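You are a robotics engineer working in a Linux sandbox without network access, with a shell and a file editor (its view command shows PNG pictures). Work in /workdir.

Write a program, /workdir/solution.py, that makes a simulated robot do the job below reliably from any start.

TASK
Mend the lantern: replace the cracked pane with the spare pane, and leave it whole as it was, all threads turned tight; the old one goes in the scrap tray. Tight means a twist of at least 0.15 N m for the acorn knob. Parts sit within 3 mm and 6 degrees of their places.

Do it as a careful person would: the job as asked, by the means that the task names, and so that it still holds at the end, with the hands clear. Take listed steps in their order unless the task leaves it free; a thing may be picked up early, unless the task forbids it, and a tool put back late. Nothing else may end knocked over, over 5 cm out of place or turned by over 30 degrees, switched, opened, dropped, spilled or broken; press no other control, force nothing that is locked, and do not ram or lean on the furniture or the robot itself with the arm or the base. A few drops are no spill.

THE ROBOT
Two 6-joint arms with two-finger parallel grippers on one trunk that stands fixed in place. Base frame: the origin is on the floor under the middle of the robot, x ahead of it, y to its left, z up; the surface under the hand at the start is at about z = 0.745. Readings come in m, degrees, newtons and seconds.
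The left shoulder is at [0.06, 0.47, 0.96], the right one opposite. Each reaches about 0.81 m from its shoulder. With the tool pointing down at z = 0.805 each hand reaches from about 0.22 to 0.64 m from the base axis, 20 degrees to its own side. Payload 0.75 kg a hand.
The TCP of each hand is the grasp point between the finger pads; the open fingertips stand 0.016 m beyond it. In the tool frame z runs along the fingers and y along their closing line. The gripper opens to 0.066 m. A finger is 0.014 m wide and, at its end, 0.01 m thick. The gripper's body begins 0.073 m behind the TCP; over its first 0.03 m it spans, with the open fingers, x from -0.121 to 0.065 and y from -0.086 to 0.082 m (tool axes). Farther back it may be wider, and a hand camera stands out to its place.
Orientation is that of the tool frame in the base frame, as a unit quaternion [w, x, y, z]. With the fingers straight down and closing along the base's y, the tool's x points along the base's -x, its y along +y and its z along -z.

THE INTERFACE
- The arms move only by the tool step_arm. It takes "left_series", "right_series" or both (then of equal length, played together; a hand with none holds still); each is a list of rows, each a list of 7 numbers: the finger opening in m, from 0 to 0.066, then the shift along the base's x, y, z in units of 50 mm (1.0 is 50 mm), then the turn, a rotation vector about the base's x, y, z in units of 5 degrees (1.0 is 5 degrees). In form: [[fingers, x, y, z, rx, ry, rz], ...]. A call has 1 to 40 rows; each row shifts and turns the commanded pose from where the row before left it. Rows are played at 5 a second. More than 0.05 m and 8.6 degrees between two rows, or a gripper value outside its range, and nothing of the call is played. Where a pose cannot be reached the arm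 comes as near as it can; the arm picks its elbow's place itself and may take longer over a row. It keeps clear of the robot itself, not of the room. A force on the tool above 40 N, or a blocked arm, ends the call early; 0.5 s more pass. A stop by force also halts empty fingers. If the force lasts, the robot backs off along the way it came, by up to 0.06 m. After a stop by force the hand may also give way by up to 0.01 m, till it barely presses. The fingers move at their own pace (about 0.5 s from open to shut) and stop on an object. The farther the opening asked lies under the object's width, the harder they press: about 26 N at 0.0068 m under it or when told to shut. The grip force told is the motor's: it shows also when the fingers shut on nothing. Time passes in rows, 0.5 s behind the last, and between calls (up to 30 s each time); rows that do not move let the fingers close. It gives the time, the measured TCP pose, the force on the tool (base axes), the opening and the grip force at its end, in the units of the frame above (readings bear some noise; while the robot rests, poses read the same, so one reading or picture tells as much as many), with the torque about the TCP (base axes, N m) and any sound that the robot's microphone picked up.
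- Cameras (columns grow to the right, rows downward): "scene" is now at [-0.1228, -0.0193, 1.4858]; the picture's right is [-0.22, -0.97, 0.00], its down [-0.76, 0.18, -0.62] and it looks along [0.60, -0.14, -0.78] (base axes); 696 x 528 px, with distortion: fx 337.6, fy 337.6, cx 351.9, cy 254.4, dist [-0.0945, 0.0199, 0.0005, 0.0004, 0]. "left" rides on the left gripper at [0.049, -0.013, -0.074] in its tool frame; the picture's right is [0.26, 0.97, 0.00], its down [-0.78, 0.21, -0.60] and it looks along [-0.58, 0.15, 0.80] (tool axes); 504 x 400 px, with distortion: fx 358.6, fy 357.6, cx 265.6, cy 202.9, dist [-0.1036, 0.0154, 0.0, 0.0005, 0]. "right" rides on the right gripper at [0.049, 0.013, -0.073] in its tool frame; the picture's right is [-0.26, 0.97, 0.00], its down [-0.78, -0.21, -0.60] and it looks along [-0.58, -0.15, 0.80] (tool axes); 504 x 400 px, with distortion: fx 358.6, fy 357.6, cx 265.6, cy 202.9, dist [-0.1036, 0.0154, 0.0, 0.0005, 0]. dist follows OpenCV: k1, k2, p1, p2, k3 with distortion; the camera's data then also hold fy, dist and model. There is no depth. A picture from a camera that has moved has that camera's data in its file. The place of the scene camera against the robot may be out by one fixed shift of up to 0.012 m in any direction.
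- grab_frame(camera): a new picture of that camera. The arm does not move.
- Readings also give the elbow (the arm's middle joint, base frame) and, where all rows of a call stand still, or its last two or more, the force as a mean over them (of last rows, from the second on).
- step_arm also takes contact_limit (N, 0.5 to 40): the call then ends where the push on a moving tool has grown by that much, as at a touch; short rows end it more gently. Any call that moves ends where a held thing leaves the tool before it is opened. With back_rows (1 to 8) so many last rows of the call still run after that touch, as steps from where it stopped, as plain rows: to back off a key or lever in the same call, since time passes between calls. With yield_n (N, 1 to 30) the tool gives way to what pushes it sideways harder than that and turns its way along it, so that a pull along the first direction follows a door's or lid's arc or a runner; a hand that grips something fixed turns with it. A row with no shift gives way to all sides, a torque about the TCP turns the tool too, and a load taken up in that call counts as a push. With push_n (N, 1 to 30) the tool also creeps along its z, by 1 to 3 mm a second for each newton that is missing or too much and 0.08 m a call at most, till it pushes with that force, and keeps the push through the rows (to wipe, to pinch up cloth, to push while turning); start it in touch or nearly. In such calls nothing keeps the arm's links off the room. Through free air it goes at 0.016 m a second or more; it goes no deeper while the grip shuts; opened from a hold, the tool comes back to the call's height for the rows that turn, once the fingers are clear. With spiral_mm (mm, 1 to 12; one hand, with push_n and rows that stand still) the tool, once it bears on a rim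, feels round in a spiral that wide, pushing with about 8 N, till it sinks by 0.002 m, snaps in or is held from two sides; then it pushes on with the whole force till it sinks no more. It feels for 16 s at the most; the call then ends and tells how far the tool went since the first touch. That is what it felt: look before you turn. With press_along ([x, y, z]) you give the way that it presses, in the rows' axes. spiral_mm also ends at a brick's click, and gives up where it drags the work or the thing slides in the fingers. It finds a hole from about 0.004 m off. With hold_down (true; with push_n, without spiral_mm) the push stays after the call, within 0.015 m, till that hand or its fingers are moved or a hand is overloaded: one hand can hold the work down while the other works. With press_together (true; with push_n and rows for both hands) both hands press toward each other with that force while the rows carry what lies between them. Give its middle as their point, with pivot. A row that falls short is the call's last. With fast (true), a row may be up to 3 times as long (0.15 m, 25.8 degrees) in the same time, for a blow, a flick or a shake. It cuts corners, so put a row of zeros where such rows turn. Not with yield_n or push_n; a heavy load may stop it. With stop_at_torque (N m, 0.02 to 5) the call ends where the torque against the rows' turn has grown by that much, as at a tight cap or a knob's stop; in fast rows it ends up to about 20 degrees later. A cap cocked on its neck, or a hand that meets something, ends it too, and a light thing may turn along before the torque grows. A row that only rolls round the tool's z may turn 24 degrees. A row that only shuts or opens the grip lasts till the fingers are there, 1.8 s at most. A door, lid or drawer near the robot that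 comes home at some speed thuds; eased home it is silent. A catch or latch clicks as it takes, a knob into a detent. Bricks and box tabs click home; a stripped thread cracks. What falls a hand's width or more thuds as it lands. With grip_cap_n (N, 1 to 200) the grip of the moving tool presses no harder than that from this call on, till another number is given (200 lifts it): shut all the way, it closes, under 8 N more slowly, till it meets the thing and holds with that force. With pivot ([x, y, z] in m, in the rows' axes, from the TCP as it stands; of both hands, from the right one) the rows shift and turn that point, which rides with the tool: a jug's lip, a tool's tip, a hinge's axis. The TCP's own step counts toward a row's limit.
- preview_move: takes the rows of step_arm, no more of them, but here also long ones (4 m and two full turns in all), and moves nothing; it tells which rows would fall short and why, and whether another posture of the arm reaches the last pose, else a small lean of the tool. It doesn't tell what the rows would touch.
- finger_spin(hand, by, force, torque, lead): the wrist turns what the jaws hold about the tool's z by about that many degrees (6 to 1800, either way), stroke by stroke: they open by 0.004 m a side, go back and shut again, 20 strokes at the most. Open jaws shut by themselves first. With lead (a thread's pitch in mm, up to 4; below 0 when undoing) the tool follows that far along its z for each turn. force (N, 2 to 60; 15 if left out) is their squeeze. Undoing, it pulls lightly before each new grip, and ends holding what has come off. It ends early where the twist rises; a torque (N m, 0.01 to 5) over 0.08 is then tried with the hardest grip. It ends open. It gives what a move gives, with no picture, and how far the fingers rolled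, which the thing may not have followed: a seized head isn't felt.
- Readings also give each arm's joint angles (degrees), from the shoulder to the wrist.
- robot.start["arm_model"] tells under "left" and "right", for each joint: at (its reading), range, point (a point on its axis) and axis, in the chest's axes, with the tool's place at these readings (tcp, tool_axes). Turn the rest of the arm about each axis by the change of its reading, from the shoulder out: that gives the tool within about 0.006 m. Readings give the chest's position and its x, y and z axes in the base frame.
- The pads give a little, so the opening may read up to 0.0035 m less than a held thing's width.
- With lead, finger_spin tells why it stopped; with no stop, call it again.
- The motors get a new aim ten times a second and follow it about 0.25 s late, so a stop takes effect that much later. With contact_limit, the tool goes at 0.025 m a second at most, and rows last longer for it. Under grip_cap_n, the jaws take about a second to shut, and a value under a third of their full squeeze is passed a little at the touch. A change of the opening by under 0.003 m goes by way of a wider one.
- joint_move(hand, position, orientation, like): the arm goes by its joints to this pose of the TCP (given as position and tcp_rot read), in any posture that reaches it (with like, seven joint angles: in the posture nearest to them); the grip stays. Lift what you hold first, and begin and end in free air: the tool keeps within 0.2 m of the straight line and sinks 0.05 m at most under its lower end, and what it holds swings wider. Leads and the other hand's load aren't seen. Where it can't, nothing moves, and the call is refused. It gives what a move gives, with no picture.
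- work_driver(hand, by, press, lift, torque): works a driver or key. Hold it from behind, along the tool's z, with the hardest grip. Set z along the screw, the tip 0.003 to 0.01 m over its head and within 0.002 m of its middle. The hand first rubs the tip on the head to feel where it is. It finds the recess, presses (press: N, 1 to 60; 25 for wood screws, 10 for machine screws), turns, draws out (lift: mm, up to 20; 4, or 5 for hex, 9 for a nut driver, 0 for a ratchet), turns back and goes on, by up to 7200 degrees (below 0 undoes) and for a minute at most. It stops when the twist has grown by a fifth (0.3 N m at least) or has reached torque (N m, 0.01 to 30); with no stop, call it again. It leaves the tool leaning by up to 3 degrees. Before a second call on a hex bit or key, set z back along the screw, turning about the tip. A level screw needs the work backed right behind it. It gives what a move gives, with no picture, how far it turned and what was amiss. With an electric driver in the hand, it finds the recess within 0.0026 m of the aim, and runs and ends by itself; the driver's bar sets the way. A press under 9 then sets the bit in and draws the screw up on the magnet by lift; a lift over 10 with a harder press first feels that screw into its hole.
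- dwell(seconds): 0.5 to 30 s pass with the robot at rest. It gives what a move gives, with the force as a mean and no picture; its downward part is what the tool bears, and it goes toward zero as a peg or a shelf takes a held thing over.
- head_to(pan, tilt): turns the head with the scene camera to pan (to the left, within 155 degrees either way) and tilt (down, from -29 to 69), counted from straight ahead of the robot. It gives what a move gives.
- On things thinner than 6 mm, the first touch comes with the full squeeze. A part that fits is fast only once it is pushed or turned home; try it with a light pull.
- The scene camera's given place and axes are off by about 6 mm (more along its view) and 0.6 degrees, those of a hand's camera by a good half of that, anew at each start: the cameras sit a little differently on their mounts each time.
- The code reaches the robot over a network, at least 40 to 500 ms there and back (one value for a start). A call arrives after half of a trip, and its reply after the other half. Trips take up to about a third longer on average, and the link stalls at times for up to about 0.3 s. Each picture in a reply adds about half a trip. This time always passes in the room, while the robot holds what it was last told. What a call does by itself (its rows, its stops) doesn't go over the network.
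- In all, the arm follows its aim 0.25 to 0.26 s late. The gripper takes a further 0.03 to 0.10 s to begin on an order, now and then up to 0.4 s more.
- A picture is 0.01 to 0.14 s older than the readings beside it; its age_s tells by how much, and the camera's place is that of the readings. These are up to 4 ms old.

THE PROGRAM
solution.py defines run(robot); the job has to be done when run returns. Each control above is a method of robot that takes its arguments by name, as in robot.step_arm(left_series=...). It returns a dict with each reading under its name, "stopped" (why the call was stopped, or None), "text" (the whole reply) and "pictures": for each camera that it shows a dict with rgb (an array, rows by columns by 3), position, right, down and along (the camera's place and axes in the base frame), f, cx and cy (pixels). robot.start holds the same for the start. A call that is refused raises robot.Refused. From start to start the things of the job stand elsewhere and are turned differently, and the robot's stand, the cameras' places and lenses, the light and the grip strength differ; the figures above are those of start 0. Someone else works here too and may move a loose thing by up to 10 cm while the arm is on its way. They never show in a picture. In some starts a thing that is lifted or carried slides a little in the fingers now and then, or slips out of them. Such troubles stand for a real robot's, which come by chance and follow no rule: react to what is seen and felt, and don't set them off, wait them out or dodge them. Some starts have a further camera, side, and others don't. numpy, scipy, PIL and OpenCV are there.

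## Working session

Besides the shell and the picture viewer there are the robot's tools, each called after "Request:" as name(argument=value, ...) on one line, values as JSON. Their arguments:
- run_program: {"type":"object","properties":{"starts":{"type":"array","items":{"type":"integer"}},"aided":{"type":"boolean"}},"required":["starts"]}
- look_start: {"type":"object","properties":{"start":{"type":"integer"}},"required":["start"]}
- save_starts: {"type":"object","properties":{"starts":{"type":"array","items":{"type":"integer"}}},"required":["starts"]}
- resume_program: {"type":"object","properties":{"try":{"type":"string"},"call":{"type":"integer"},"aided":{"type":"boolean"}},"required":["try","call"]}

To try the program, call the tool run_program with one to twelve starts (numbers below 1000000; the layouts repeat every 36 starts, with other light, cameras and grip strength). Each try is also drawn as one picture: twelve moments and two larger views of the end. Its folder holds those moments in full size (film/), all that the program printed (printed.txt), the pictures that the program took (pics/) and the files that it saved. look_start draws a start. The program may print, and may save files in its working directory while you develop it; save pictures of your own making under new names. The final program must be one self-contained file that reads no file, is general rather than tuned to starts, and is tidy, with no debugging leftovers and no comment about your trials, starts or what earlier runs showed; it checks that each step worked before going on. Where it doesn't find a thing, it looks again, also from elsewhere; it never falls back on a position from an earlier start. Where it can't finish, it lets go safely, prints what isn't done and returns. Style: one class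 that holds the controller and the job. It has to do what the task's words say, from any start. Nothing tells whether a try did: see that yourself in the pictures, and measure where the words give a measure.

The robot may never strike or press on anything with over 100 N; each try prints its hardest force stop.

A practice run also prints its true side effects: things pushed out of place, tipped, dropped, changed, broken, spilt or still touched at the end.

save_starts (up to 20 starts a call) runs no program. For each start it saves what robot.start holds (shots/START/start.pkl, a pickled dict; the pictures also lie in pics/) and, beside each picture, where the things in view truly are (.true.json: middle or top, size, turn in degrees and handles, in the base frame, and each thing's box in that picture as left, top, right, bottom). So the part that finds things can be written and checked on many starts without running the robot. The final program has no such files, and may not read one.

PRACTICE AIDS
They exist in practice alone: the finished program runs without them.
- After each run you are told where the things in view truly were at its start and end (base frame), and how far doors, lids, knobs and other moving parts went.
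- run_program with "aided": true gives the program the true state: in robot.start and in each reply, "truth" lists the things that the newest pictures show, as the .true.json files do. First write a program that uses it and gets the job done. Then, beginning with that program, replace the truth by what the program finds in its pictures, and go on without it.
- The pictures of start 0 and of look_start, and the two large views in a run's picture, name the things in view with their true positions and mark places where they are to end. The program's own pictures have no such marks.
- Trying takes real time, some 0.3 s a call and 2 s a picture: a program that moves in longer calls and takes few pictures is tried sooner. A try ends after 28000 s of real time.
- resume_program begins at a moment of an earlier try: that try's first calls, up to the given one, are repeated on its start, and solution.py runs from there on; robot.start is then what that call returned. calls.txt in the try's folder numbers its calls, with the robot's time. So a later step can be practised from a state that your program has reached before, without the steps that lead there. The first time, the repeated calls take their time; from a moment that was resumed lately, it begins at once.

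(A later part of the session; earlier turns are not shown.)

```bash
cd /workdir; sed -n 780,1160p dev/cls.py
```

```text
                if len(twists) > 2 and np.mean(twists[-3:]) > 1.45 * TIGHT:
                    self.bear(hand, 0)
                    return
            self.bear(hand, 0)
            self.follow_lantern()
        raise Setback("the knob does not get tight")

    def fit_knob(self):
        if self.knob_on:
            self.approach_knob()
            self.regrip_knob(160, 0.003)
            self.lift_knob()
        else:
            self.stand_knob()
            self.take_knob("left", (0,))
        if self.holds("left"):
            self.start_knob()
        for number in range(14):
            self.regrip_knob(160, max(0.005 - 0.0009 * number, 0))
            if self.stroke(-160, 12, stop_at_torque=0.2):
                break
        self.tighten_knob()
        self.release("left")
        self.back_off("left")
        self.park("left")
        error, rise = self.inspect()
        if rise > 0.0025 or abs(error[5]) > 5.5:
            self.remove_knob()
            self.fit_roof()
            raise Setback("the knob or the roof was not in its seat")

    # The roof

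    def roof_hold(self, flat=None):
        """A hold on two flats of the roof's collar; unless told, on those that suit the roof's place on the frame."""
        if flat is None:
            flat = (self.facing("left", self.lantern[:3, 3]) - heading(self.lantern[:, 0])) // 45
        return tool_pose((0, 0, 0.153), 45 * (flat + 0.5), 12) @ shift(z=-0.0095)

    def watch_point(self, hand, point, swing, others):
        """A view of the point from as near as the other hand, at any of its poses, allows."""
        for distance in np.arange(0.19, 0.45, 0.01):
            T = self.viewpoint(hand, point, distance, swing, 30, 0.9)
            if min(hand_gap(T, other) for other in others) > 0.03:
                break
        return T

    def lift_roof(self):
        """Draws the roof up off the rod, while the right hand's camera checks that the frame stays down."""
        hand, hold = "left", self.roof_hold()
        roof = self.approach_roof(hand, self.lantern, hold)
        self.lantern, grasp = upright(roof, ROOF_MIDDLE), roof @ hold
        self.travel("right", self.watch_point("right", apply(self.lantern, (0, 0, 0.1)), 0, [grasp, shift(z=0.075) @ grasp]))
        self.take(hand, "roof", roof)
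        self.bear(hand, 0)
        for rise in (0.01, 0.035):
            self.settle(hand, shift(z=rise) @ grasp, 1.3, 3, 1.2, tries=4)
        view, lifted = self.look("right"), self.carried(hand)
        down, up = (fit_solids([view], FRAME, T, [3, 3, 1, 0.5, 0.5, 3], [(ROOF, lifted)])[1] for T in (self.lantern, lifted))
        if up > max(down, 0.3):
            self.set_down(hand, roof)
            raise Setback("the frame rises with the roof")
        self.settle(hand, shift(z=0.075) @ grasp, 1.7, 3, 1.2, tries=3)

    def roof_in_way(self):
        """Whether the loose roof lies on the frame or close against it."""
        return not self.roof_on and apart(self.roof @ shift(*ROOF_MIDDLE), self.lantern) < 0.14

    def put_roof(self):
        """Puts the held roof on a free spot."""
        hand, arm = "left", self.arms["left"]
        spot = shift(z=-ROOF_RIM) @ self.parking_spots()[1]
        places = [spot @ turn(z=heading(self.lantern[:, 0]) + yaw) for yaw in (0, 45, -45, 90, -90, 135, -135, 180)]
        place = next((T for T in places if abs(wrap(heading((T @ arm.hold)[:, 0]) - self.facing(hand, spot[:3, 3]))) < 70), places[0])
        self.travel(hand, shift(z=0.03) @ place @ arm.hold)
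        arm.hold = inv(self.see_roof(hand, self.carried(hand))) @ self.where(hand)
        self.set_down(hand, place)
        self.back_off(hand)
        self.roof = self.see_roof(hand, place)
        self.park(hand)

    def remove_roof(self):
        """Gets the roof off the frame and onto a free spot, also where it has fallen askew."""
        hand = "left"
        if self.roof_on:
            self.lift_roof()
        elif self.roof_in_way() or tilt(self.roof) > 10:
            roof = level(self.roof, ROOF_MIDDLE)
            grasp = self.handiest(hand, [roof @ self.roof_hold(flat) for flat in range(8)])
            self.take(hand, "roof", self.approach_roof(hand, roof, inv(roof) @ grasp))
            self.back_off(hand, 0.04)
        if self.holds(hand):
            self.put_roof()

    def take_roof(self):
        hand, hold = "left", self.roof_hold()
        self.lantern = self.see_frame([self.look_at(hand, apply(self.lantern, (0, 0, 0.1)), 0.2, 0, 12)], GLAZED_FRAME)
        views = []
        for rise in (0.09, 0.03):
            self.travel(hand, shift(z=rise) @ self.lantern @ hold, 0.93)
            views.append(self.look(hand))
        self.lantern = upright(self.see_frame(views, GLAZED_FRAME), (0, 0, KNOB_SEAT))
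        self.take(hand, "roof", self.approach_roof(hand, level(self.roof, ROOF_MIDDLE), hold))
        self.back_off(hand, 0.03)

    def lower_roof(self, rises):
        """Lowers the held roof along the rod, and lets go once it rests on the posts."""
        hand, arm = "left", self.arms["left"]
        for number, rise in enumerate(rises):
            if number < 2:
                arm.hold = inv(self.see_roof(hand, self.carried(hand))) @ self.where(hand)
            self.align(hand, self.lantern @ shift(z=0.14 + rise), shift(z=-0.14) @ arm.hold, [0.7, 0.7, 1.8, 0.9, 0.9, 1], 12 if number < 2 else 4)
            if self.carried(hand)[2, 3] > BOARD_Z + rise + 0.005:
                self.touch_down(hand)
                break
        self.bear(hand, 0)
        if self.see_roof(hand, self.carried(hand))[2, 3] > BOARD_Z + 0.008:
            raise Setback("the roof does not slide down the rod")
        self.release(hand)
        self.roof_on = True
        self.back_off(hand)
        self.follow_lantern()
        self.park(hand)

    def inspect(self):
        """A look from the side. Gives the roof's error against the frame, and the knob's height over its seat."""
        view = self.look_at("right", apply(self.lantern, (0, 0, 0.12)), 0.22, 0, 35)
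        self.park("right")
        roof = self.spot_roof(view)
        if roof is None:
            raise Setback("the roof is not where it was")
        self.lantern = upright(roof, (0, 0, KNOB_SEAT))
        frame, quality = fit_solids([view], GLAZED_FRAME, self.lantern, [1.5, 1.5, 1.5, 0.5, 0.5, 6], [(ROOF, roof)])
        if quality < 0.3:
            raise Setback("the frame is not seen under the roof")
        knob, _ = fit_solids([view], KNOB, roof @ shift(z=KNOB_SEAT + 0.002), [0.5, 0.5, 4, 0.5, 0.5, 0.1])
        self.lantern = upright(frame, (0, 0, KNOB_SEAT))
        return gap(inv(frame) @ roof @ shift(*ROOF_MIDDLE), shift(*ROOF_MIDDLE)) / MM_DEG, apply(inv(roof), knob[:3, 3])[2] - KNOB_SEAT

    def fit_roof(self):
        hand = "left"
        if not self.roof_on:
            self.remove_roof()
            self.take_roof()
            self.travel(hand, shift(z=0.085) @ self.lantern @ self.arms[hand].hold)
            self.lower_roof((0.065, 0.045, 0.04, 0.035, 0.03, 0.025, 0.02, 0.012, 0.006, 0.002))
        for _ in range(3):
            if (abs(self.inspect()[0]) < [6, 6, 2.6, 2, 2, 3.5]).all():
                return
            self.take(hand, "roof", self.approach_roof(hand, self.lantern, self.roof_hold()))
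            self.lower_roof((0.007, 0.005, 0.002))
        raise Setback("the roof does not sit square on the frame")

    # The panes

    def see_slot(self):
        """Looks at the open frame with the right hand's camera. Gives the pose of the pane in its grooves, or None."""
        point, askew = apply(self.lantern, (0, 0, 0.09)), wrap(heading(self.lantern[:, 0]) - self.facing("right", self.lantern[:3, 3]))
        view = self.look_at("right", point, 0.22, askew - 33, 25)
        self.lantern = frame = self.see_frame([view])
        guess, _ = search_solids([view], PANE, np.array([frame @ SLOT @ shift(z=rise) for rise in np.arange(0, 0.09, 0.003)]))
        fits = [fit_solids([view], PANE, T, [0.3, 0.3, 3, 0.3, 1, 0.3], [(FRAME, frame)]) for T in (frame @ SLOT, guess)]
        pane, quality = max(fits, key=lambda fit: fit[1])
        self.lantern = self.see_frame([self.look_at("right", point, 0.17, askew, 20)])
        return self.lantern @ inv(frame) @ pane if quality > 0.45 else None

    def pane_hold(self):
        """A hold on a pane's top edge, leaning as far as the arm needs to draw the pane out of the frame."""
        holds = [tool_pose((0, 0, 0.042), 0, lean) for lean in range(30, 46, 3)]
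        return next((hold for hold in holds if self.stretch("right", self.lantern @ SLOT @ shift(z=0.12) @ hold) < EASY_STRETCH), holds[-1])

    def take_pane(self, pane, rises):
        """Grips a standing pane by its top edge and draws it straight up."""
        hand, grasp = "right", pane @ self.pane_hold()
        self.travel(hand, shift(z=0.03) @ grasp, 0.96, opening=0.018)
        self.settle(hand, shift(z=0.025) @ grasp, 1.7, 3)
        self.settle(hand, grasp)
        self.take(hand, "pane", pane)
        self.bear(hand, 0)
        for rise in rises:
            self.settle(hand, shift(z=rise) @ grasp, 1.3, 4, tries=3)

    def lay_pane(self, places):
        """Sets the held pane's lower edge down, leaning over one of the places, and lets it tip flat."""
        hand, hold = "right", self.arms["right"].hold
        for lean in (45, 36):
            leaning = [shift(0, 0.04 * side, 0.005) @ turn(x=lean * side) @ shift(z=0.046) for side in (-1, 1)]
            target = self.handiest(hand, [place @ T @ hold for place in places for T in leaning])
            if self.clearance(target) > 0.008:
                break
        self.travel(hand, shift(z=0.05) @ target)
        self.settle(hand, shift(z=0.002) @ target, 3, 2, 3, tries=4)
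        self.release(hand)
        self.grip(hand, 0.03)
        self.draw_back(hand, 0.04)

    def pane_in_tray(self):
        view = self.look_at("right", self.tray[:3, 3], 0.25)
        floor = grid(np.arange(-0.068, 0.069, 0.004), np.arange(-0.056, 0.057, 0.004), 0.006, [0])[:, :3, 3]
        return (sample(likeness(view.rgb, PURPLE), project(view, apply(inv(view.pose) @ self.tray, floor))[None]) > 0.2).mean() > 0.15

    def scrap_pane(self):
        if not self.holds("right"):
            pane = self.see_slot()
            if pane is None and self.pane_moved:
                self.undone += [] if self.pane_in_tray() else ["put the cracked pane in the scrap tray"]
                return
            if pane is None:
                raise Setback("the cracked pane is not seen in the frame")
            self.pane_moved = True
            self.take_pane(pane, (0.01, 0.025, 0.045, 0.07, 0.09, 0.11))
        tray = self.spot_tray(self.look_at("right", self.tray[:3, 3], 0.4))
        tray = self.find(self.spot_tray, HANDS[::-1]) if tray is None else tray
        if tray is None:
            raise Setback("the tray was not found")
        self.tray = tray
        self.lay_pane([tray @ turn(z=yaw) for yaw in (0, 180, 12, -12, 168, 192, 70, 90, 110, 250, 270, 290)])
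        if not self.pane_in_tray():
            raise Setback("the cracked pane is not seen in the tray")

    def take_spare(self):
        views = [self.look_at("right", self.spare[:3, 3], 0.22, swing, 20) for swing in (-40, 20, -10)]
        views = [view for view in views if fit_solids([view], RACKED_PANE, self.spare, [4, 4, 2, 2, 1, 3])[1] > 0.6]
        if not views:
            raise Setback("the spare pane is not where it was")
        self.spare, _ = fit_solids(views, RACKED_PANE, self.spare, [4, 4, 2, 2, 1, 3])
        self.take_pane(self.spare, (0.01, 0.03))
        self.spare_racked = False

    def watch_pane(self, swing):
        mouth = self.lantern @ MOUTH
        return self.watch_point("left", apply(mouth, (0, 0, -0.013)), swing, [mouth @ shift(z=z) @ self.pane_hold() for z in (0.075, 0.05, 0, -0.048)])

    def see_pane(self, spread=(2, 2, 2, 2, 2, 1.5)):
        """Measures the held pane against the frame, in two views of the left hand's camera."""
        arm, views = self.arms["right"], []
        self.swings = self.swings[::-1]
        for swing in self.swings:
            self.move("left", self.watch_pane(swing))
            view, tool = self.look("left"), self.where("right")
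            frame, quality = fit_solids([view], FRAME, self.lantern, [4, 4, 2, 1, 1, 2], [(PANE, self.carried("right"))])
            if quality < 0.45:
                raise Setback("the frame is not where it was")
            view.pose = inv(tool) @ self.lantern @ inv(frame) @ view.pose
            views.append(view)
        pane, quality = fit_solids(views, PANE, inv(arm.hold), spread, [(FRAME, inv(tool) @ self.lantern)])
        if quality < 0.5:
            raise Setback("the pane is not seen in the hand")
        arm.hold = inv(pane)

    def pane_at(self):
        """The held pane's lower edge against the mouth of the grooves, in mm and degrees."""
        return gap(inv(self.lantern @ MOUTH) @ self.carried("right") @ shift(z=-0.046), np.eye(4)) / MM_DEG

    def aim_pane(self, along, across, height, tip, limits, tries=12, only_down=False):
        target = self.lantern @ MOUTH @ pose(np.array([along, across, height]) / 1000) @ turn(y=-tip)
        self.align("right", target, shift(z=0.046) @ self.arms["right"].hold, limits, tries, only_down)

    def enter_slot(self, across):
        """Tries to bring the pane into the grooves, one corner first. Tells whether both corners are in."""
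        self.aim_pane(1.2, across, 8, 5, [1.2, 0.8, 2, 1, 1, 0.4])
        self.see_pane()
        self.aim_pane(1.2, across, 6, 5, [0.8, 0.35, 1.5, 1, 1.2, 0.3], 20)
        for along, height, tip in ((1.2, 3, 5), (1, 0, 5), (-0.2, -1, 5), (0, -4, 5), (0, -7, 3)):
            self.aim_pane(along, across, height, tip, [0.8, 0.7, 1.2, 1.5, 1.5, 0.5], 4, only_down=True)
            if self.pane_at()[2] > height + 2.5:
                break
        self.bear("right", 0)
        self.see_pane()
        along, across, height, _, tip, _ = self.pane_at()
        if abs(across) < 2 and height + 0.61 * abs(tip) < -2:
            return True
        self.aim_pane(along, across, 10, -tip, [1.5, 1.5, 2, 2, 2, 1], 4)
        self.see_pane()
        return False

    def insert_pane(self):
        hand = "right"
        self.travel(hand, self.lantern @ MOUTH @ shift(z=0.076) @ self.arms[hand].hold)
        self.travel("left", self.watch_pane(self.swings[1]))
        self.see_pane((4, 2, 4, 2, 6, 1.5))
        self.aim_pane(1, 0, 14, 5, [2, 2, 2, 1, 1, 1])
        if not any(self.enter_slot(across) for across in (0.4, 0.4, 1.0, -0.2, 0.4)):
            raise Setback("the pane does not go into its grooves")
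        for height in (-11, -20, -35, -55, -75, -90):
            self.aim_pane(0.2, 0.4, height, 0, [1.2, 1.2, 3.5, 1, 0.8, 0.8], 3, only_down=True)
        self.touch_down(hand)
        self.release(hand)
        self.back_off(hand, 0.04)
        self.park("left")

    def fit_pane(self):
        hand = "right"
        if self.spare_racked:
            self.take_spare()
        if self.holds(hand):
            self.insert_pane()
        for _ in range(3):
            pane = self.see_slot()
            if pane is None:
                self.spare = self.find(self.spot_spare, HANDS[::-1])
                self.spare_racked = self.spare is not None
                raise Setback("the spare pane is not seen in the frame")
            if apply(inv(self.lantern @ SLOT), pane[:3, 3])[2] < 0.003:
                self.park(hand)
                return
            self.take_pane(pane, ())
            self.touch_down(hand, 8)
            self.release(hand)
            self.back_off(hand, 0.04)
        raise Setback("the spare pane does not go down to its seat")

    # The job

    def withdraw(self):
        """Frees and parks both hands, the one farther from the lantern first. Only a pane stays in its hand."""
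        for hand, arm in self.arms.items():
            if arm.load == "lantern" and self.holds(hand):
                self.stand_lantern(hand, self.carried(hand))
            elif not self.holds(hand) and arm.opening < 0.01:
                self.release(hand)
        for hand in sorted(HANDS, key=lambda hand: 0 if self.lantern is None else -apart(self.where(hand), self.lantern)):
            self.move(hand, self.route(hand, self.where(hand))[0], speed=0.015)
            if self.arms[hand].load == "knob":
                self.put_knob(hand)
            if self.arms[hand].load == "roof":
                self.put_roof()
            self.park(hand)
            self.sync(hand)

    def take_stock(self):
        """Looks anew for everything that lies loose."""
        self.find_lantern()
        self.survey_board()
        self.knob_on = self.roof_on and self.knob_on_rod()
        self.knob = None if self.knob_on else self.find(self.spot_knob, HANDS)

    def attempt(self, step, tries=6):
        for number in range(tries):
            try:
                if number:
                    self.withdraw()
                if number and step != self.survey:
                    self.take_stock()
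                step()
                return True
            except (Setback, ValueError, cv2.error, self.robot.Refused) as trouble:
                print(f"{step.__name__.replace('_', ' ')}: {trouble}")
        return False

    def let_go(self):
        """Puts down what the hands hold, on a free part of the board, and parks them."""
        self.withdraw()
        if self.holds("right"):
            free = np.minimum(self.room, apart(self.cells, self.lantern) - 0.08) - (self.reach("right", self.cells) - 0.5).clip(0)
            self.lay_pane([self.cells[free.argmax()] @ turn(z=yaw) for yaw in range(0, 360, 45)])
            self.park("right")

    def mend(self):
        steps = [(self.survey, "find the lantern, the spare pane and the tray"),
                 (self.bring_lantern, "bring the lantern within reach of both hands"),
                 (self.remove_knob, "unscrew the knob"),
                 (self.remove_roof, "lift off the roof"),
                 (self.scrap_pane, "put the cracked pane in the scrap tray"),
                 (self.fit_pane, "slide the spare pane in"),
                 (self.fit_roof, "put the roof back on"),
                 (self.fit_knob, "screw the knob on tight"),
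                 (self.return_lantern, "put the lantern back where it stood")]
        for number, (step, _) in enumerate(steps):
            if not self.attempt(step):
                self.undone += [words for _, words in steps[number:]]
                self.attempt(self.let_go, tries=2)
                break
        print("Not done: " + "; ".join(self.undone) if self.undone else "The lantern is mended.")


def run(robot):
    LanternMender(robot).mend()
```

Request:
run_program(starts=[101,102,103,104,105,106,107,108,109,110,111,112])

```text
start 101: the program ran to its end; ended at 1139 s after 716 calls; force stops 0; side effects: none; picture: runs/054_start101/film.png
truly, at the start (base frame, m): lantern frame middle [0.446, 0.074, 0.838], turned -110.0 degrees; spare pane middle [0.445, -0.195, 0.8], turned -89.0 degrees; yellow pane middle [0.433, 0.037, 0.814], turned -20.0 degrees; blue pane middle [0.46, 0.11, 0.814], turned 160.0 degrees; toadstool roof middle [0.446, 0.074, 0.887], turned -110.0 degrees; acorn knob middle [0.446, 0.074, 0.928], turned -110.0 degrees; cracked pane middle [0.41, 0.087, 0.814], turned -110.0 degrees; scrap tray top [0.349, -0.224, 0.758], turned 94.0 degrees; lantern project board middle [0.407, -0.08, 0.756], turned -89.0 degrees; scrap tray middle [0.349, -0.224, 0.763], turned 94.0 degrees; folded green t-shirt middle [0.407, 0.355, 0.776], turned -89.0 degrees; folded green t-shirt middle [0.417, 0.359, 0.755], turned -91.0 degrees
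truly, at the end (base frame, m): lantern frame middle [0.445, 0.075, 0.838], turned -110.0 degrees; spare pane middle [0.408, 0.088, 0.814], turned -110.0 degrees; yellow pane middle [0.432, 0.038, 0.814], turned -20.0 degrees; blue pane middle [0.458, 0.111, 0.814], turned 160.0 degrees; toadstool roof middle [0.444, 0.074, 0.887], turned -110.0 degrees; acorn knob middle [0.445, 0.075, 0.928], turned -162.0 degrees; cracked pane middle [0.355, -0.239, 0.759], turned -152.0 degrees; scrap tray top [0.349, -0.224, 0.758], turned 94.0 degrees; folded green t-shirt middle [0.407, 0.355, 0.776], turned -89.0 degrees; scrap tray middle [0.349, -0.224, 0.763], turned 94.0 degrees; folded green t-shirt middle [0.417, 0.359, 0.755], turned -91.0 degrees; half moon middle [0.372, 0.553, 0.751], turned -65.0 degrees; purple t-shirt middle [0.431, -0.588, 0.783]; lantern project board middle [0.407, -0.08, 0.756], turned -89.0 degrees; laundry tray middle [0.427, -0.58, 0.772], turned -90.0 degrees; sign letter i middle [0.462, 0.58, 0.751], turned -55.0 degrees

start 102: the program ran to its end; ended at 722 s after 397 calls; force stops 1, the hardest at 48 N; side effects: none; picture: runs/054_start102/film.png
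truly, at the start (base frame, m): lantern frame middle [0.526, 0.151, 0.838], turned -56.0 degrees; spare pane middle [0.554, -0.105, 0.8], turned -90.0 degrees; green pane middle [0.558, 0.172, 0.814], turned 124.0 degrees; blue pane middle [0.504, 0.183, 0.814], turned -146.0 degrees; toadstool roof middle [0.526, 0.151, 0.887], turned -56.0 degrees; acorn knob middle [0.526, 0.151, 0.928], turned -56.0 degrees; cracked pane middle [0.493, 0.129, 0.814], turned -56.0 degrees; scrap tray top [0.436, -0.075, 0.758], turned -55.0 degrees; folded green t-shirt middle [0.507, 0.456, 0.776], turned -89.0 degrees; folded green t-shirt middle [0.517, 0.46, 0.755], turned -91.0 degrees; scrap tray middle [0.436, -0.075, 0.763], turned -55.0 degrees; lantern project board middle [0.517, 0.01, 0.756], turned -90.0 degrees; sign letter a middle [0.387, 0.647, 0.751], turned -70.0 degrees; half moon middle [0.472, 0.653, 0.751], turned -65.0 degrees
truly, at the end (base frame, m): lantern frame middle [0.472, 0.092, 0.838], turned -136.0 degrees; spare pane middle [0.554, -0.104, 0.8], turned -90.0 degrees; yellow pane middle [0.445, 0.064, 0.814], turned -45.0 degrees; green pane middle [0.5, 0.063, 0.814], turned 44.0 degrees; blue pane middle [0.5, 0.119, 0.814], turned 134.0 degrees; candle sleeve middle [0.472, 0.092, 0.798], turned -136.0 degrees; toadstool roof middle [0.575, 0.276, 0.779], turned 61.0 degrees; acorn knob middle [0.399, 0.265, 0.77], turned -143.0 degrees; cracked pane middle [0.445, 0.12, 0.814], turned -136.0 degrees; scrap tray top [0.436, -0.075, 0.758], turned -55.0 degrees; folded green t-shirt middle [0.507, 0.457, 0.776], turned -88.0 degrees; folded green t-shirt middle [0.517, 0.46, 0.755], turned -91.0 degrees; purple t-shirt middle [0.531,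 -0.488, 0.783]; laundry tray middle [0.527, -0.48, 0.772], turned -90.0 degrees; scrap tray middle [0.436, -0.075, 0.763], turned -55.0 degrees; sign letter a middle [0.387, 0.647, 0.751], turned -70.0 degrees

start 103: the program ran to its end; ended at 1295 s after 670 calls; force stops 0; side effects: none; picture: runs/054_start103/film.png
truly, at the start (base frame, m): lantern frame middle [0.455, 0.079, 0.838], turned -83.0 degrees; spare pane middle [0.493, -0.141, 0.8], turned -95.0 degrees; yellow pane middle [0.46, 0.04, 0.814], turned 7.0 degrees; green pane middle [0.494, 0.083, 0.814], turned 97.0 degrees; blue pane middle [0.451, 0.118, 0.814], turned -173.0 degrees; toadstool roof middle [0.455, 0.079, 0.887], turned -83.0 degrees; acorn knob middle [0.455, 0.079, 0.928], turned -83.0 degrees; cracked pane middle [0.417, 0.074, 0.814], turned -83.0 degrees; scrap tray top [0.366, -0.195, 0.758], turned -95.0 degrees; scrap tray middle [0.366, -0.195, 0.763], turned -95.0 degrees; lantern project board middle [0.466, -0.023, 0.756], turned -95.0 degrees; folded green t-shirt middle [0.457, 0.405, 0.776], turned -89.0 degrees; folded green t-shirt middle [0.467, 0.409, 0.755], turned -91.0 degrees
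truly, at the end (base frame, m): lantern frame middle [0.462, 0.077, 0.838], turned -82.0 degrees; spare pane middle [0.423, 0.072, 0.814], turned -82.0 degrees; green pane middle [0.5, 0.082, 0.814], turned 98.0 degrees; blue pane middle [0.456, 0.116, 0.814], turned -172.0 degrees; toadstool roof middle [0.461, 0.077, 0.887], turned -81.0 degrees; acorn knob middle [0.462, 0.077, 0.928], turned 153.0 degrees; cracked pane middle [0.362, -0.205, 0.759], turned 159.0 degrees; scrap tray top [0.366, -0.195, 0.758], turned -95.0 degrees; folded green t-shirt middle [0.457, 0.405, 0.776], turned -89.0 degrees; scrap tray middle [0.366, -0.195, 0.763], turned -95.0 degrees; folded green t-shirt middle [0.467, 0.409, 0.755], turned -91.0 degrees; purple t-shirt middle [0.481, -0.538, 0.783]; laundry tray middle [0.477, -0.53, 0.772], turned -90.0 degrees

start 104: the program ran to its end; ended at 996 s after 640 calls; force stops 0; side effects: none; picture: runs/054_start104/film.png
truly, at the start (base frame, m): lantern frame middle [0.435, 0.092, 0.838], turned -133.0 degrees; spare pane middle [0.479, -0.133, 0.8], turned -90.0 degrees; yellow pane middle [0.408, 0.064, 0.814], turned -43.0 degrees; blue pane middle [0.461, 0.121, 0.814], turned 137.0 degrees; toadstool roof middle [0.435, 0.092, 0.887], turned -133.0 degrees; acorn knob middle [0.435, 0.092, 0.928], turned -133.0 degrees; cracked pane middle [0.406, 0.119, 0.814], turned -133.0 degrees; scrap tray top [0.357, -0.197, 0.758], turned -90.0 degrees; scrap tray middle [0.357, -0.197, 0.763], turned -90.0 degrees; lantern project board middle [0.443, -0.018, 0.756], turned -90.0 degrees; folded green t-shirt middle [0.457, 0.405, 0.776], turned -89.0 degrees
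truly, at the end (base frame, m): lantern frame middle [0.437, 0.089, 0.838], turned -134.0 degrees; spare pane middle [0.41, 0.117, 0.814], turned -135.0 degrees; blue pane middle [0.465, 0.117, 0.814], turned 136.0 degrees; toadstool roof middle [0.437, 0.089, 0.887], turned -134.0 degrees; acorn knob middle [0.437, 0.089, 0.928], turned 116.0 degrees; cracked pane middle [0.349, -0.214, 0.759], turned 165.0 degrees; scrap tray top [0.356, -0.197, 0.758], turned -90.0 degrees; folded green t-shirt middle [0.457, 0.405, 0.776], turned -89.0 degrees; scrap tray middle [0.356, -0.197, 0.763], turned -90.0 degrees; folded green t-shirt middle [0.467, 0.41, 0.755], turned -91.0 degrees; purple t-shirt middle [0.481, -0.538, 0.783]; laundry tray middle [0.477, -0.53, 0.772], turned -90.0 degrees; sign letter a middle [0.337, 0.597, 0.751], turned -70.0 degrees; half moon middle [0.422, 0.603, 0.751], turned -65.0 degrees; lantern project board middle [0.442, -0.017, 0.756], turned -90.0 degrees

start 105: the program ran to its end; ended at 1095 s after 673 calls; force stops 0; side effects: lantern roof on the floor; picture: runs/054_start105/film.png
truly, at the start (base frame, m): lantern frame middle [0.507, 0.106, 0.838], turned -106.0 degrees; spare pane middle [0.484, -0.16, 0.8], turned -92.0 degrees; blue pane middle [0.517, 0.144, 0.814], turned 164.0 degrees; toadstool roof middle [0.507, 0.106, 0.887], turned -106.0 degrees; acorn knob middle [0.507, 0.106, 0.928], turned -106.0 degrees; cracked pane middle [0.469, 0.117, 0.814], turned -106.0 degrees; scrap tray top [0.361, -0.112, 0.758], turned 160.0 degrees; scrap tray middle [0.361, -0.112, 0.763], turned 160.0 degrees; lantern project board middle [0.451, -0.044, 0.756], turned -92.0 degrees; folded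 green t-shirt middle [0.457, 0.405, 0.776], turned -89.0 degrees; folded green t-shirt middle [0.467, 0.409, 0.755], turned -91.0 degrees
truly, at the end (base frame, m): lantern frame middle [0.459, 0.077, 0.838], turned -117.0 degrees; spare pane middle [0.424, 0.096, 0.814], turned -118.0 degrees; yellow pane middle [0.441, 0.043, 0.814], turned -27.0 degrees; green pane middle [0.494, 0.06, 0.814], turned 63.0 degrees; blue pane middle [0.477, 0.112, 0.814], turned 153.0 degrees; candle sleeve middle [0.459, 0.077, 0.798], turned -117.0 degrees; toadstool roof middle [-0.391, 0.591, 0.025], turned -141.0 degrees; acorn knob middle [0.543, 0.211, 0.77], turned -156.0 degrees; cracked pane middle [0.362, -0.118, 0.759], turned 174.0 degrees; scrap tray top [0.361, -0.112, 0.758], turned 160.0 degrees; folded green t-shirt middle [0.457, 0.405, 0.776], turned -89.0 degrees; folded green t-shirt middle [0.467, 0.409, 0.755], turned -91.0 degrees; scrap tray middle [0.361, -0.112, 0.763], turned 160.0 degrees; purple t-shirt middle [0.481, -0.538, 0.783]; laundry tray middle [0.477, -0.53, 0.772], turned -90.0 degrees; sign letter a middle [0.337, 0.597, 0.751], turned -70.0 degrees

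start 106: the program ran to its end; ended at 1121 s after 640 calls; force stops 0; side effects: none; picture: runs/054_start106/film.png
truly, at the start (base frame, m): lantern frame middle [0.417, 0.099, 0.838], turned -139.0 degrees; spare pane middle [0.498, -0.145, 0.8], turned -93.0 degrees; yellow pane middle [0.387, 0.073, 0.814], turned -49.0 degrees; blue pane middle [0.446, 0.124, 0.814], turned 131.0 degrees; toadstool roof middle [0.417, 0.099, 0.887], turned -139.0 degrees; acorn knob middle [0.417, 0.099, 0.928], turned -139.0 degrees; cracked pane middle [0.391, 0.128, 0.814], turned -139.0 degrees; scrap tray top [0.373, -0.203, 0.758], turned -93.0 degrees; scrap tray middle [0.373, -0.203, 0.763], turned -93.0 degrees; lantern project board middle [0.468, -0.028, 0.756], turned -93.0 degrees; folded green t-shirt middle [0.457, 0.405, 0.776], turned -89.0 degrees; folded green t-shirt middle [0.467, 0.409, 0.755], turned -91.0 degrees
truly, at the end (base frame, m): lantern frame middle [0.396, 0.05, 0.838], turned -115.0 degrees; spare pane middle [0.36, 0.066, 0.814], turned -116.0 degrees; yellow pane middle [0.379, 0.015, 0.814], turned -25.0 degrees; green pane middle [0.431, 0.034, 0.814], turned 65.0 degrees; blue pane middle [0.412, 0.085, 0.814], turned 155.0 degrees; toadstool roof middle [0.522, -0.026, 0.779], turned -75.0 degrees; acorn knob middle [0.366, 0.228, 0.77], turned -148.0 degrees; cracked pane middle [0.367, -0.214, 0.759], turned 161.0 degrees; scrap tray top [0.373, -0.203, 0.758], turned -93.0 degrees; scrap tray middle [0.373, -0.203, 0.763], turned -93.0 degrees; folded green t-shirt middle [0.457, 0.405, 0.776], turned -89.0 degrees; folded green t-shirt middle [0.467, 0.409, 0.755], turned -91.0 degrees; purple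 t-shirt middle [0.481, -0.538, 0.783]; laundry tray middle [0.477, -0.53, 0.772], turned -90.0 degrees; half moon middle [0.422, 0.603, 0.751], turned -65.0 degrees

start 107: the program ran to its end; ended at 1128 s after 726 calls; force stops 0; side effects: none; picture: runs/054_start107/film.png
truly, at the start (base frame, m): lantern frame middle [0.36, -0.002, 0.838], turned -46.0 degrees; spare pane middle [0.458, -0.182, 0.8], turned -88.0 degrees; green pane middle [0.388, 0.026, 0.814], turned 134.0 degrees; blue pane middle [0.333, 0.026, 0.814], turned -136.0 degrees; toadstool roof middle [0.36, -0.002, 0.887], turned -46.0 degrees; acorn knob middle [0.36, -0.002, 0.928], turned -46.0 degrees; scrap tray top [0.354, -0.201, 0.758], turned 8.0 degrees; scrap tray middle [0.354, -0.201, 0.763], turned 8.0 degrees; lantern project board middle [0.418, -0.069, 0.756], turned -88.0 degrees; lantern leaflet middle [0.741, -0.314, 0.878], turned -89.0 degrees; purple t-shirt middle [0.431, -0.588, 0.783]; laundry tray middle [0.427, -0.58, 0.772], turned -90.0 degrees; folded green t-shirt middle [0.407, 0.355, 0.776], turned -89.0 degrees
truly, at the end (base frame, m): lantern frame middle [0.368, 0.001, 0.838], turned -50.0 degrees; spare pane middle [0.338, -0.024, 0.814], turned -50.0 degrees; green pane middle [0.398, 0.026, 0.814], turned 130.0 degrees; blue pane middle [0.343, 0.031, 0.814], turned -140.0 degrees; toadstool roof middle [0.368, 0.001, 0.887], turned -49.0 degrees; acorn knob middle [0.368, 0.001, 0.928], turned 44.0 degrees; cracked pane middle [0.352, -0.206, 0.759], turned -157.0 degrees; scrap tray top [0.354, -0.201, 0.758], turned 8.0 degrees; folded green t-shirt middle [0.407, 0.355, 0.776], turned -89.0 degrees; scrap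 tray middle [0.354, -0.201, 0.763], turned 8.0 degrees; purple t-shirt middle [0.431, -0.588, 0.783]; laundry tray middle [0.427, -0.58, 0.772], turned -90.0 degrees; lantern project board middle [0.417, -0.068, 0.756], turned -88.0 degrees

start 108: the program ran to its end; ended at 1213 s after 740 calls; force stops 0; side effects: none; picture: runs/054_start108/film.png
truly, at the start (base frame, m): lantern frame middle [0.479, 0.105, 0.838], turned -86.0 degrees; spare pane middle [0.553, -0.094, 0.8], turned -87.0 degrees; yellow pane middle [0.482, 0.066, 0.814], turned 4.0 degrees; blue pane middle [0.476, 0.144, 0.814], turned -176.0 degrees; toadstool roof middle [0.479, 0.105, 0.887], turned -86.0 degrees; acorn knob middle [0.479, 0.105, 0.928], turned -86.0 degrees; cracked pane middle [0.44, 0.102, 0.814], turned -86.0 degrees; scrap tray top [0.434, -0.165, 0.758], turned -87.0 degrees; scrap tray middle [0.434, -0.165, 0.763], turned -87.0 degrees; lantern project board middle [0.511, 0.019, 0.756], turned -87.0 degrees; folded green t-shirt middle [0.507, 0.455, 0.776], turned -89.0 degrees; folded green t-shirt middle [0.517, 0.459, 0.755], turned -91.0 degrees
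truly, at the end (base frame, m): lantern frame middle [0.478, 0.105, 0.838], turned -91.0 degrees; spare pane middle [0.439, 0.105, 0.814], turned -92.0 degrees; blue pane middle [0.479, 0.143, 0.814], turned 179.0 degrees; toadstool roof middle [0.477, 0.104, 0.887], turned -91.0 degrees; acorn knob middle [0.478, 0.105, 0.928], turned -135.0 degrees; cracked pane middle [0.431, -0.177, 0.759], turned -172.0 degrees; scrap tray top [0.433, -0.164, 0.758], turned -87.0 degrees; scrap tray middle [0.433, -0.164, 0.763], turned -87.0 degrees; folded green t-shirt middle [0.507, 0.456, 0.776], turned -89.0 degrees; purple t-shirt middle [0.531, -0.488, 0.783]; folded green t-shirt middle [0.517, 0.459, 0.755], turned -91.0 degrees; laundry tray middle [0.527, -0.48, 0.772], turned -90.0 degrees; sign letter a middle [0.387, 0.647, 0.751], turned -70.0 degrees

start 109: the program ran to its end; ended at 1322 s after 714 calls; force stops 0; side effects: none; picture: runs/054_start109/film.png
truly, at the start (base frame, m): lantern frame middle [0.412, 0.039, 0.838], turned -89.0 degrees; spare pane middle [0.451, -0.131, 0.8], turned -92.0 degrees; yellow pane middle [0.412, 0.0, 0.814], turned 1.0 degrees; blue pane middle [0.411, 0.078, 0.814], turned -179.0 degrees; toadstool roof middle [0.412, 0.039, 0.887], turned -89.0 degrees; acorn knob middle [0.412, 0.039, 0.928], turned -89.0 degrees; cracked pane middle [0.373, 0.038, 0.814], turned -89.0 degrees; scrap tray top [0.347, -0.134, 0.758], turned -95.0 degrees; scrap tray middle [0.347, -0.134, 0.763], turned -95.0 degrees; lantern project board middle [0.418, -0.015, 0.756], turned -92.0 degrees; folded green t-shirt middle [0.407, 0.455, 0.776], turned -89.0 degrees; folded green t-shirt middle [0.417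, 0.459, 0.755], turned -91.0 degrees
truly, at the end (base frame, m): lantern frame middle [0.419, 0.04, 0.838], turned -88.0 degrees; spare pane middle [0.38, 0.038, 0.814], turned -88.0 degrees; blue pane middle [0.417, 0.078, 0.814], turned -178.0 degrees; toadstool roof middle [0.419, 0.039, 0.887], turned -87.0 degrees; acorn knob middle [0.419, 0.04, 0.928], turned 117.0 degrees; cracked pane middle [0.353, -0.15, 0.759], turned -161.0 degrees; scrap tray top [0.347, -0.134, 0.758], turned -95.0 degrees; folded green t-shirt middle [0.407, 0.455, 0.776], turned -89.0 degrees; purple t-shirt middle [0.431, -0.488, 0.783]; laundry tray middle [0.427, -0.48, 0.772], turned -90.0 degrees; scrap tray middle [0.347, -0.134, 0.763], turned -95.0 degrees; lantern project board middle [0.418, -0.015, 0.756], turned -92.0 degrees

start 110: the program ran to its end; ended at 1275 s after 662 calls; force stops 0; side effects: none; picture: runs/054_start110/film.png
truly, at the start (base frame, m): lantern frame middle [0.434, 0.081, 0.838], turned -97.0 degrees; spare pane middle [0.44, -0.192, 0.8], turned -94.0 degrees; yellow pane middle [0.429, 0.042, 0.814], turned -7.0 degrees; blue pane middle [0.438, 0.12, 0.814], turned 173.0 degrees; toadstool roof middle [0.434, 0.081, 0.887], turned -97.0 degrees; acorn knob middle [0.434, 0.081, 0.928], turned -97.0 degrees; cracked pane middle [0.395, 0.086, 0.814], turned -97.0 degrees; scrap tray top [0.346, -0.202, 0.758], turned -92.0 degrees; scrap tray middle [0.346, -0.202, 0.763], turned -92.0 degrees; lantern project board middle [0.411, -0.075, 0.756], turned -94.0 degrees; folded green t-shirt middle [0.407, 0.355, 0.776], turned -89.0 degrees; folded green t-shirt middle [0.417, 0.359, 0.755], turned -91.0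 degrees; lantern leaflet middle [0.717, -0.278, 0.878], turned -93.0 degrees
truly, at the end (base frame, m): lantern frame middle [0.439, 0.079, 0.838], turned -98.0 degrees; spare pane middle [0.4, 0.084, 0.814], turned -98.0 degrees; blue pane middle [0.444, 0.118, 0.814], turned 172.0 degrees; toadstool roof middle [0.439, 0.079, 0.887], turned -98.0 degrees; acorn knob middle [0.439, 0.079, 0.928], turned 128.0 degrees; cracked pane middle [0.347, -0.217, 0.759], turned -156.0 degrees; scrap tray top [0.346, -0.202, 0.758], turned -92.0 degrees; folded green t-shirt middle [0.407, 0.355, 0.776], turned -89.0 degrees; scrap tray middle [0.346, -0.202, 0.763], turned -92.0 degrees; folded green t-shirt middle [0.417, 0.359, 0.755], turned -91.0 degrees; purple t-shirt middle [0.431, -0.588, 0.783]; laundry tray middle [0.427, -0.58, 0.772], turned -90.0 degrees; lantern project board middle [0.411, -0.075, 0.756], turned -94.0 degrees

start 111: the program ran to its end; ended at 975 s after 560 calls; force stops 0; side effects: none; picture: runs/054_start111/film.png
truly, at the start (base frame, m): lantern frame middle [0.47, 0.067, 0.838], turned -117.0 degrees; spare pane middle [0.452, -0.102, 0.8], turned -88.0 degrees; blue pane middle [0.487, 0.102, 0.814], turned 153.0 degrees; toadstool roof middle [0.47, 0.067, 0.887], turned -117.0 degrees; acorn knob middle [0.47, 0.067, 0.928], turned -117.0 degrees; cracked pane middle [0.435, 0.084, 0.814], turned -117.0 degrees; scrap tray top [0.333, -0.172, 0.758], turned -88.0 degrees; scrap tray middle [0.333, -0.172, 0.763], turned -88.0 degrees; lantern project board middle [0.411, 0.011, 0.756], turned -88.0 degrees
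truly, at the end (base frame, m): lantern frame middle [0.471, 0.068, 0.838], turned -118.0 degrees; spare pane middle [0.436, 0.086, 0.814], turned -118.0 degrees; blue pane middle [0.489, 0.102, 0.814], turned 151.0 degrees; toadstool roof middle [0.47, 0.069, 0.887], turned -118.0 degrees; acorn knob middle [0.471, 0.068, 0.928], turned -22.0 degrees; cracked pane middle [0.333, -0.188, 0.759], turned -173.0 degrees; scrap tray top [0.332, -0.171, 0.758], turned -88.0 degrees; folded green t-shirt middle [0.407, 0.455, 0.776], turned -89.0 degrees; scrap tray middle [0.332, -0.171, 0.763], turned -88.0 degrees; purple t-shirt middle [0.431, -0.488, 0.783]; folded green t-shirt middle [0.417, 0.459, 0.755], turned -91.0 degrees; laundry tray middle [0.427, -0.48, 0.772], turned -90.0 degrees

start 112: the program ran to its end; ended at 1063 s after 664 calls; force stops 0; side effects: none; picture: runs/054_start112/film.png
truly, at the start (base frame, m): lantern frame middle [0.458, 0.058, 0.838], turned -97.0 degrees; spare pane middle [0.494, -0.17, 0.8], turned -94.0 degrees; yellow pane middle [0.453, 0.019, 0.814], turned -7.0 degrees; blue pane middle [0.463, 0.096, 0.814], turned 173.0 degrees; toadstool roof middle [0.458, 0.058, 0.887], turned -97.0 degrees; acorn knob middle [0.458, 0.058, 0.928], turned -97.0 degrees; cracked pane middle [0.419, 0.063, 0.814], turned -97.0 degrees; scrap tray top [0.368, -0.226, 0.758], turned -94.0 degrees; scrap tray middle [0.368, -0.226, 0.763], turned -94.0 degrees; lantern project board middle [0.466, -0.053, 0.756], turned -94.0 degrees; folded green t-shirt middle [0.457, 0.405, 0.776], turned -89.0 degrees; folded green t-shirt middle [0.467, 0.41, 0.755], turned -91.0 degrees; purple t-shirt middle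 [0.481, -0.538, 0.783]; laundry tray middle [0.477, -0.53, 0.772], turned -90.0 degrees
truly, at the end (base frame, m): lantern frame middle [0.462, 0.059, 0.838], turned -98.0 degrees; spare pane middle [0.424, 0.064, 0.814], turned -98.0 degrees; blue pane middle [0.468, 0.098, 0.814], turned 172.0 degrees; toadstool roof middle [0.462, 0.06, 0.887], turned -98.0 degrees; acorn knob middle [0.462, 0.059, 0.928], turned -13.0 degrees; cracked pane middle [0.362, -0.237, 0.759], turned 161.0 degrees; scrap tray top [0.367, -0.226, 0.758], turned -94.0 degrees; scrap tray middle [0.367, -0.226, 0.763], turned -94.0 degrees; folded green t-shirt middle [0.457, 0.405, 0.776], turned -89.0 degrees; folded green t-shirt middle [0.467, 0.41, 0.755], turned -91.0 degrees; purple t-shirt middle [0.481, -0.538, 0.783]; laundry tray middle [0.477, -0.53, 0.772], turned -90.0 degrees; lantern project board middle [0.465, -0.053, 0.756], turned -94.0 degrees
```

```bash
cd /workdir; cat dev/fin; dev/fin 054 2>&1 | cut -c1-260 | head -150
```

```text
#!/usr/bin/env python3
# usage: fin RUNPREFIX : setbacks with the true poses after them
import sys,glob,re
for d in sorted(glob.glob(f'/workdir/runs/{sys.argv[1]}*')):
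    L=open(d+'/trace.txt').read().split('\n'); print('---',d.split('/')[-1],[l for l in L if l.startswith(('Not done','The lantern'))])
    for i,l in enumerate(L):
        if l.startswith('!!'):
            t=' '.join(x.split(' ',1)[1] for x in L[i+1].replace('   TRUE ','').split(' | ') if re.search('frame|roof|knob',x)) if 'TRUE' in L[i+1] else ''
            print(re.sub(r"Setback\('|'\)|stopped in row \d+ \(\w+ hand\): |; the commanded.*?one",'',l)[3:125],'\n      ',t)
--- 054_start101 ['The lantern is mended.']
remove_roof #255 injected drop of roof 1 0.05 @ g < put_roof < remove_roof 
       
fit_knob #481 the knob has moved @ take_knob < fit_knob 
       
--- 054_start102 ['Not done: lift off the roof; put the cracked pane in the scrap tray; slide the spare pane in; put the roof back on; screw the knob on tight; put the lantern back where it stood']
remove_roof #208 injected drop of roof 1 0.2 @ g < put_roof < remove_roof 
       
take_stock #241 the roof was not found @ find_lantern < take_stock 
       
take_stock #273 the roof was not found @ find_lantern < take_stock 
       
remove_roof #327 the force on the tool passed its limit at 48 N (the readings are from after the stop) @ play < move < tra 
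       
take_stock #359 the roof was not found @ find_lantern < take_stock 
       
take_stock #391 the roof was not found @ find_lantern < take_stock 
       
--- 054_start103 ['The lantern is mended.']
remove_roof #223 injected drop of roof 1 0.4 @ g < put_roof < remove_roof 
       
return_lantern #630 the lantern does not stand where it was to go @ carry_lantern < return_lantern 
       
--- 054_start104 ['The lantern is mended.']
fit_roof #372 injected drop of roof 2 0.35 @ g < fit_roof 
       
--- 054_start105 ['Not done: put the roof back on; screw the knob on tight; put the lantern back where it stood']
fit_roof #485 injected drop of roof 2 0.7 @ g < fit_roof 
       
take_stock #518 the roof was not found @ find_lantern < take_stock 
       
take_stock #550 the roof was not found @ find_lantern < take_stock 
       
take_stock #582 the roof was not found @ find_lantern < take_stock 
       
remove_roof #635 the roof is not where it was @ see_roof < approach_roof < remove_roof 
       
fit_roof #635 the roof is not where it was @ see_roof < approach_roof < remove_roof < g < fit_roof 
       
take_stock #667 the roof was not found @ find_lantern < take_stock 
       
--- 054_start106 ['Not done: put the roof back on; screw the knob on tight; put the lantern back where it stood']
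fit_roof #355 the roof has moved @ approach_roof < take_roof < fit_roof 
       
fit_roof #412 injected drop of roof 2 0.9 @ g < fit_roof 
       
fit_roof #467 the fingers did not close on the roof @ pinch < take < take_roof < fit_roof 
       
fit_roof #522 the fingers did not close on the roof @ pinch < take < take_roof < fit_roof 
       
fit_roof #577 the fingers did not close on the roof @ pinch < take < take_roof < fit_roof 
       
fit_roof #633 the fingers did not close on the roof @ pinch < take < take_roof < fit_roof 
       
--- 054_start107 ['The lantern is mended.']
remove_knob #178 injected drop of knob 1 0.0 @ g < put_knob < remove_knob 
       
--- 054_start108 ['The lantern is mended.']
remove_knob #190 injected drop of knob 1 0.25 @ g < put_knob < remove_knob 
       
fit_roof #499 the held thing left the tool @ play < move < travel < g < fit_roof 
       
--- 054_start109 ['The lantern is mended.']
remove_knob #189 injected drop of knob 1 0.6 @ g < put_knob < remove_knob 
       
remove_knob #232 the held thing left the tool @ play < move < travel < g < put_knob < stand_knob < remove_knob 
       
--- 054_start110 ['The lantern is mended.']
fit_knob #441 injected drop of knob 2 0.1 @ g < start_knob < fit_knob 
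       
--- 054_start111 ['The lantern is mended.']
remove_knob #171 the held thing left the tool @ play < spin < lift_knob < unscrew_knob < remove_knob 
       
--- 054_start112 ['The lantern is mended.']
bring_lantern #59 the lantern does not stand where it was to go @ carry_lantern < bring_lantern 
       
fit_knob #458 injected drop of knob 2 0.95 @ g < start_knob < fit_knob 
       
```

```bash
cd /workdir; cat dev/rg; grep -n "TRUE\|^!!\|^==" runs/054_start106/trace.txt | cut -c1-330 | tail -32
```

```text
#!/usr/bin/env python3
# usage: rg run first last [width] : trace between call numbers
import sys,glob,re
d=sorted(glob.glob(f'/workdir/runs/{sys.argv[1]}*'))[0]; a,b=int(sys.argv[2]),int(sys.argv[3]); w=int(sys.argv[4]) if len(sys.argv)>4 else 130; n=0
for l in open(d+'/trace.txt'):
    m=re.match(r'#(\d+) ',l)
    if m: n=int(m.group(1))
    if a<=n<=b and 'TRUE' not in l and 'STATE' not in l: print(re.sub(r'^(#\d+) [\d.]+ ',r'\1 ',l.rstrip())[:w])
437:== take_stock #361-388 cpu 7s L [400.1 49.5 754.0 y-115.0 t0.0]
438:   TRUE 
441:== remove_roof #388-388 cpu 0s L [400.1 49.5 754.0 y-115.0 t0.0]
442:   TRUE 
467:!! fit_roof #412 Setback('injected drop of roof 2 0.9') @ g < fit_roof
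468:   TRUE 
505:== take_stock #419-446 cpu 8s L [399.3 49.4 754.0 y-115.0 t0.0]
506:   TRUE 
509:== remove_roof #446-446 cpu 0s L [399.3 49.4 754.0 y-115.0 t0.0]
510:   TRUE 
532:!! fit_roof #467 Setback('the fingers did not close on the roof') @ pinch < take < take_roof < fit_roof
533:   TRUE 
570:== take_stock #474-501 cpu 8s L [399.6 49.1 754.0 y-115.0 t0.0]
571:   TRUE 
574:== remove_roof #501-501 cpu 0s L [399.6 49.1 754.0 y-115.0 t0.0]
575:   TRUE 
597:!! fit_roof #522 Setback('the fingers did not close on the roof') @ pinch < take < take_roof < fit_roof
598:   TRUE 
635:== take_stock #529-556 cpu 10s L [400.0 49.2 754.0 y-115.0 t0.0]
636:   TRUE 
639:== remove_roof #556-556 cpu 0s L [400.0 49.2 754.0 y-115.0 t0.0]
640:   TRUE 
662:!! fit_roof #577 Setback('the fingers did not close on the roof') @ pinch < take < take_roof < fit_roof
663:   TRUE 
701:== take_stock #585-612 cpu 9s L [399.8 48.7 754.0 y-115.1 t0.0]
702:   TRUE 
705:== remove_roof #612-612 cpu 0s L [399.8 48.7 754.0 y-115.1 t0.0]
706:   TRUE 
728:!! fit_roof #633 Setback('the fingers did not close on the roof') @ pinch < take < take_roof < fit_roof
729:   TRUE 
739:== let_go #633-640 cpu 0s L [399.0 50.3 754.0 y-115.3 t0.0]
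740:   TRUE 
```

View /workdir/runs/054_start106/film.png

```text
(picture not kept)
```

View /workdir/runs/054_start102/film.png

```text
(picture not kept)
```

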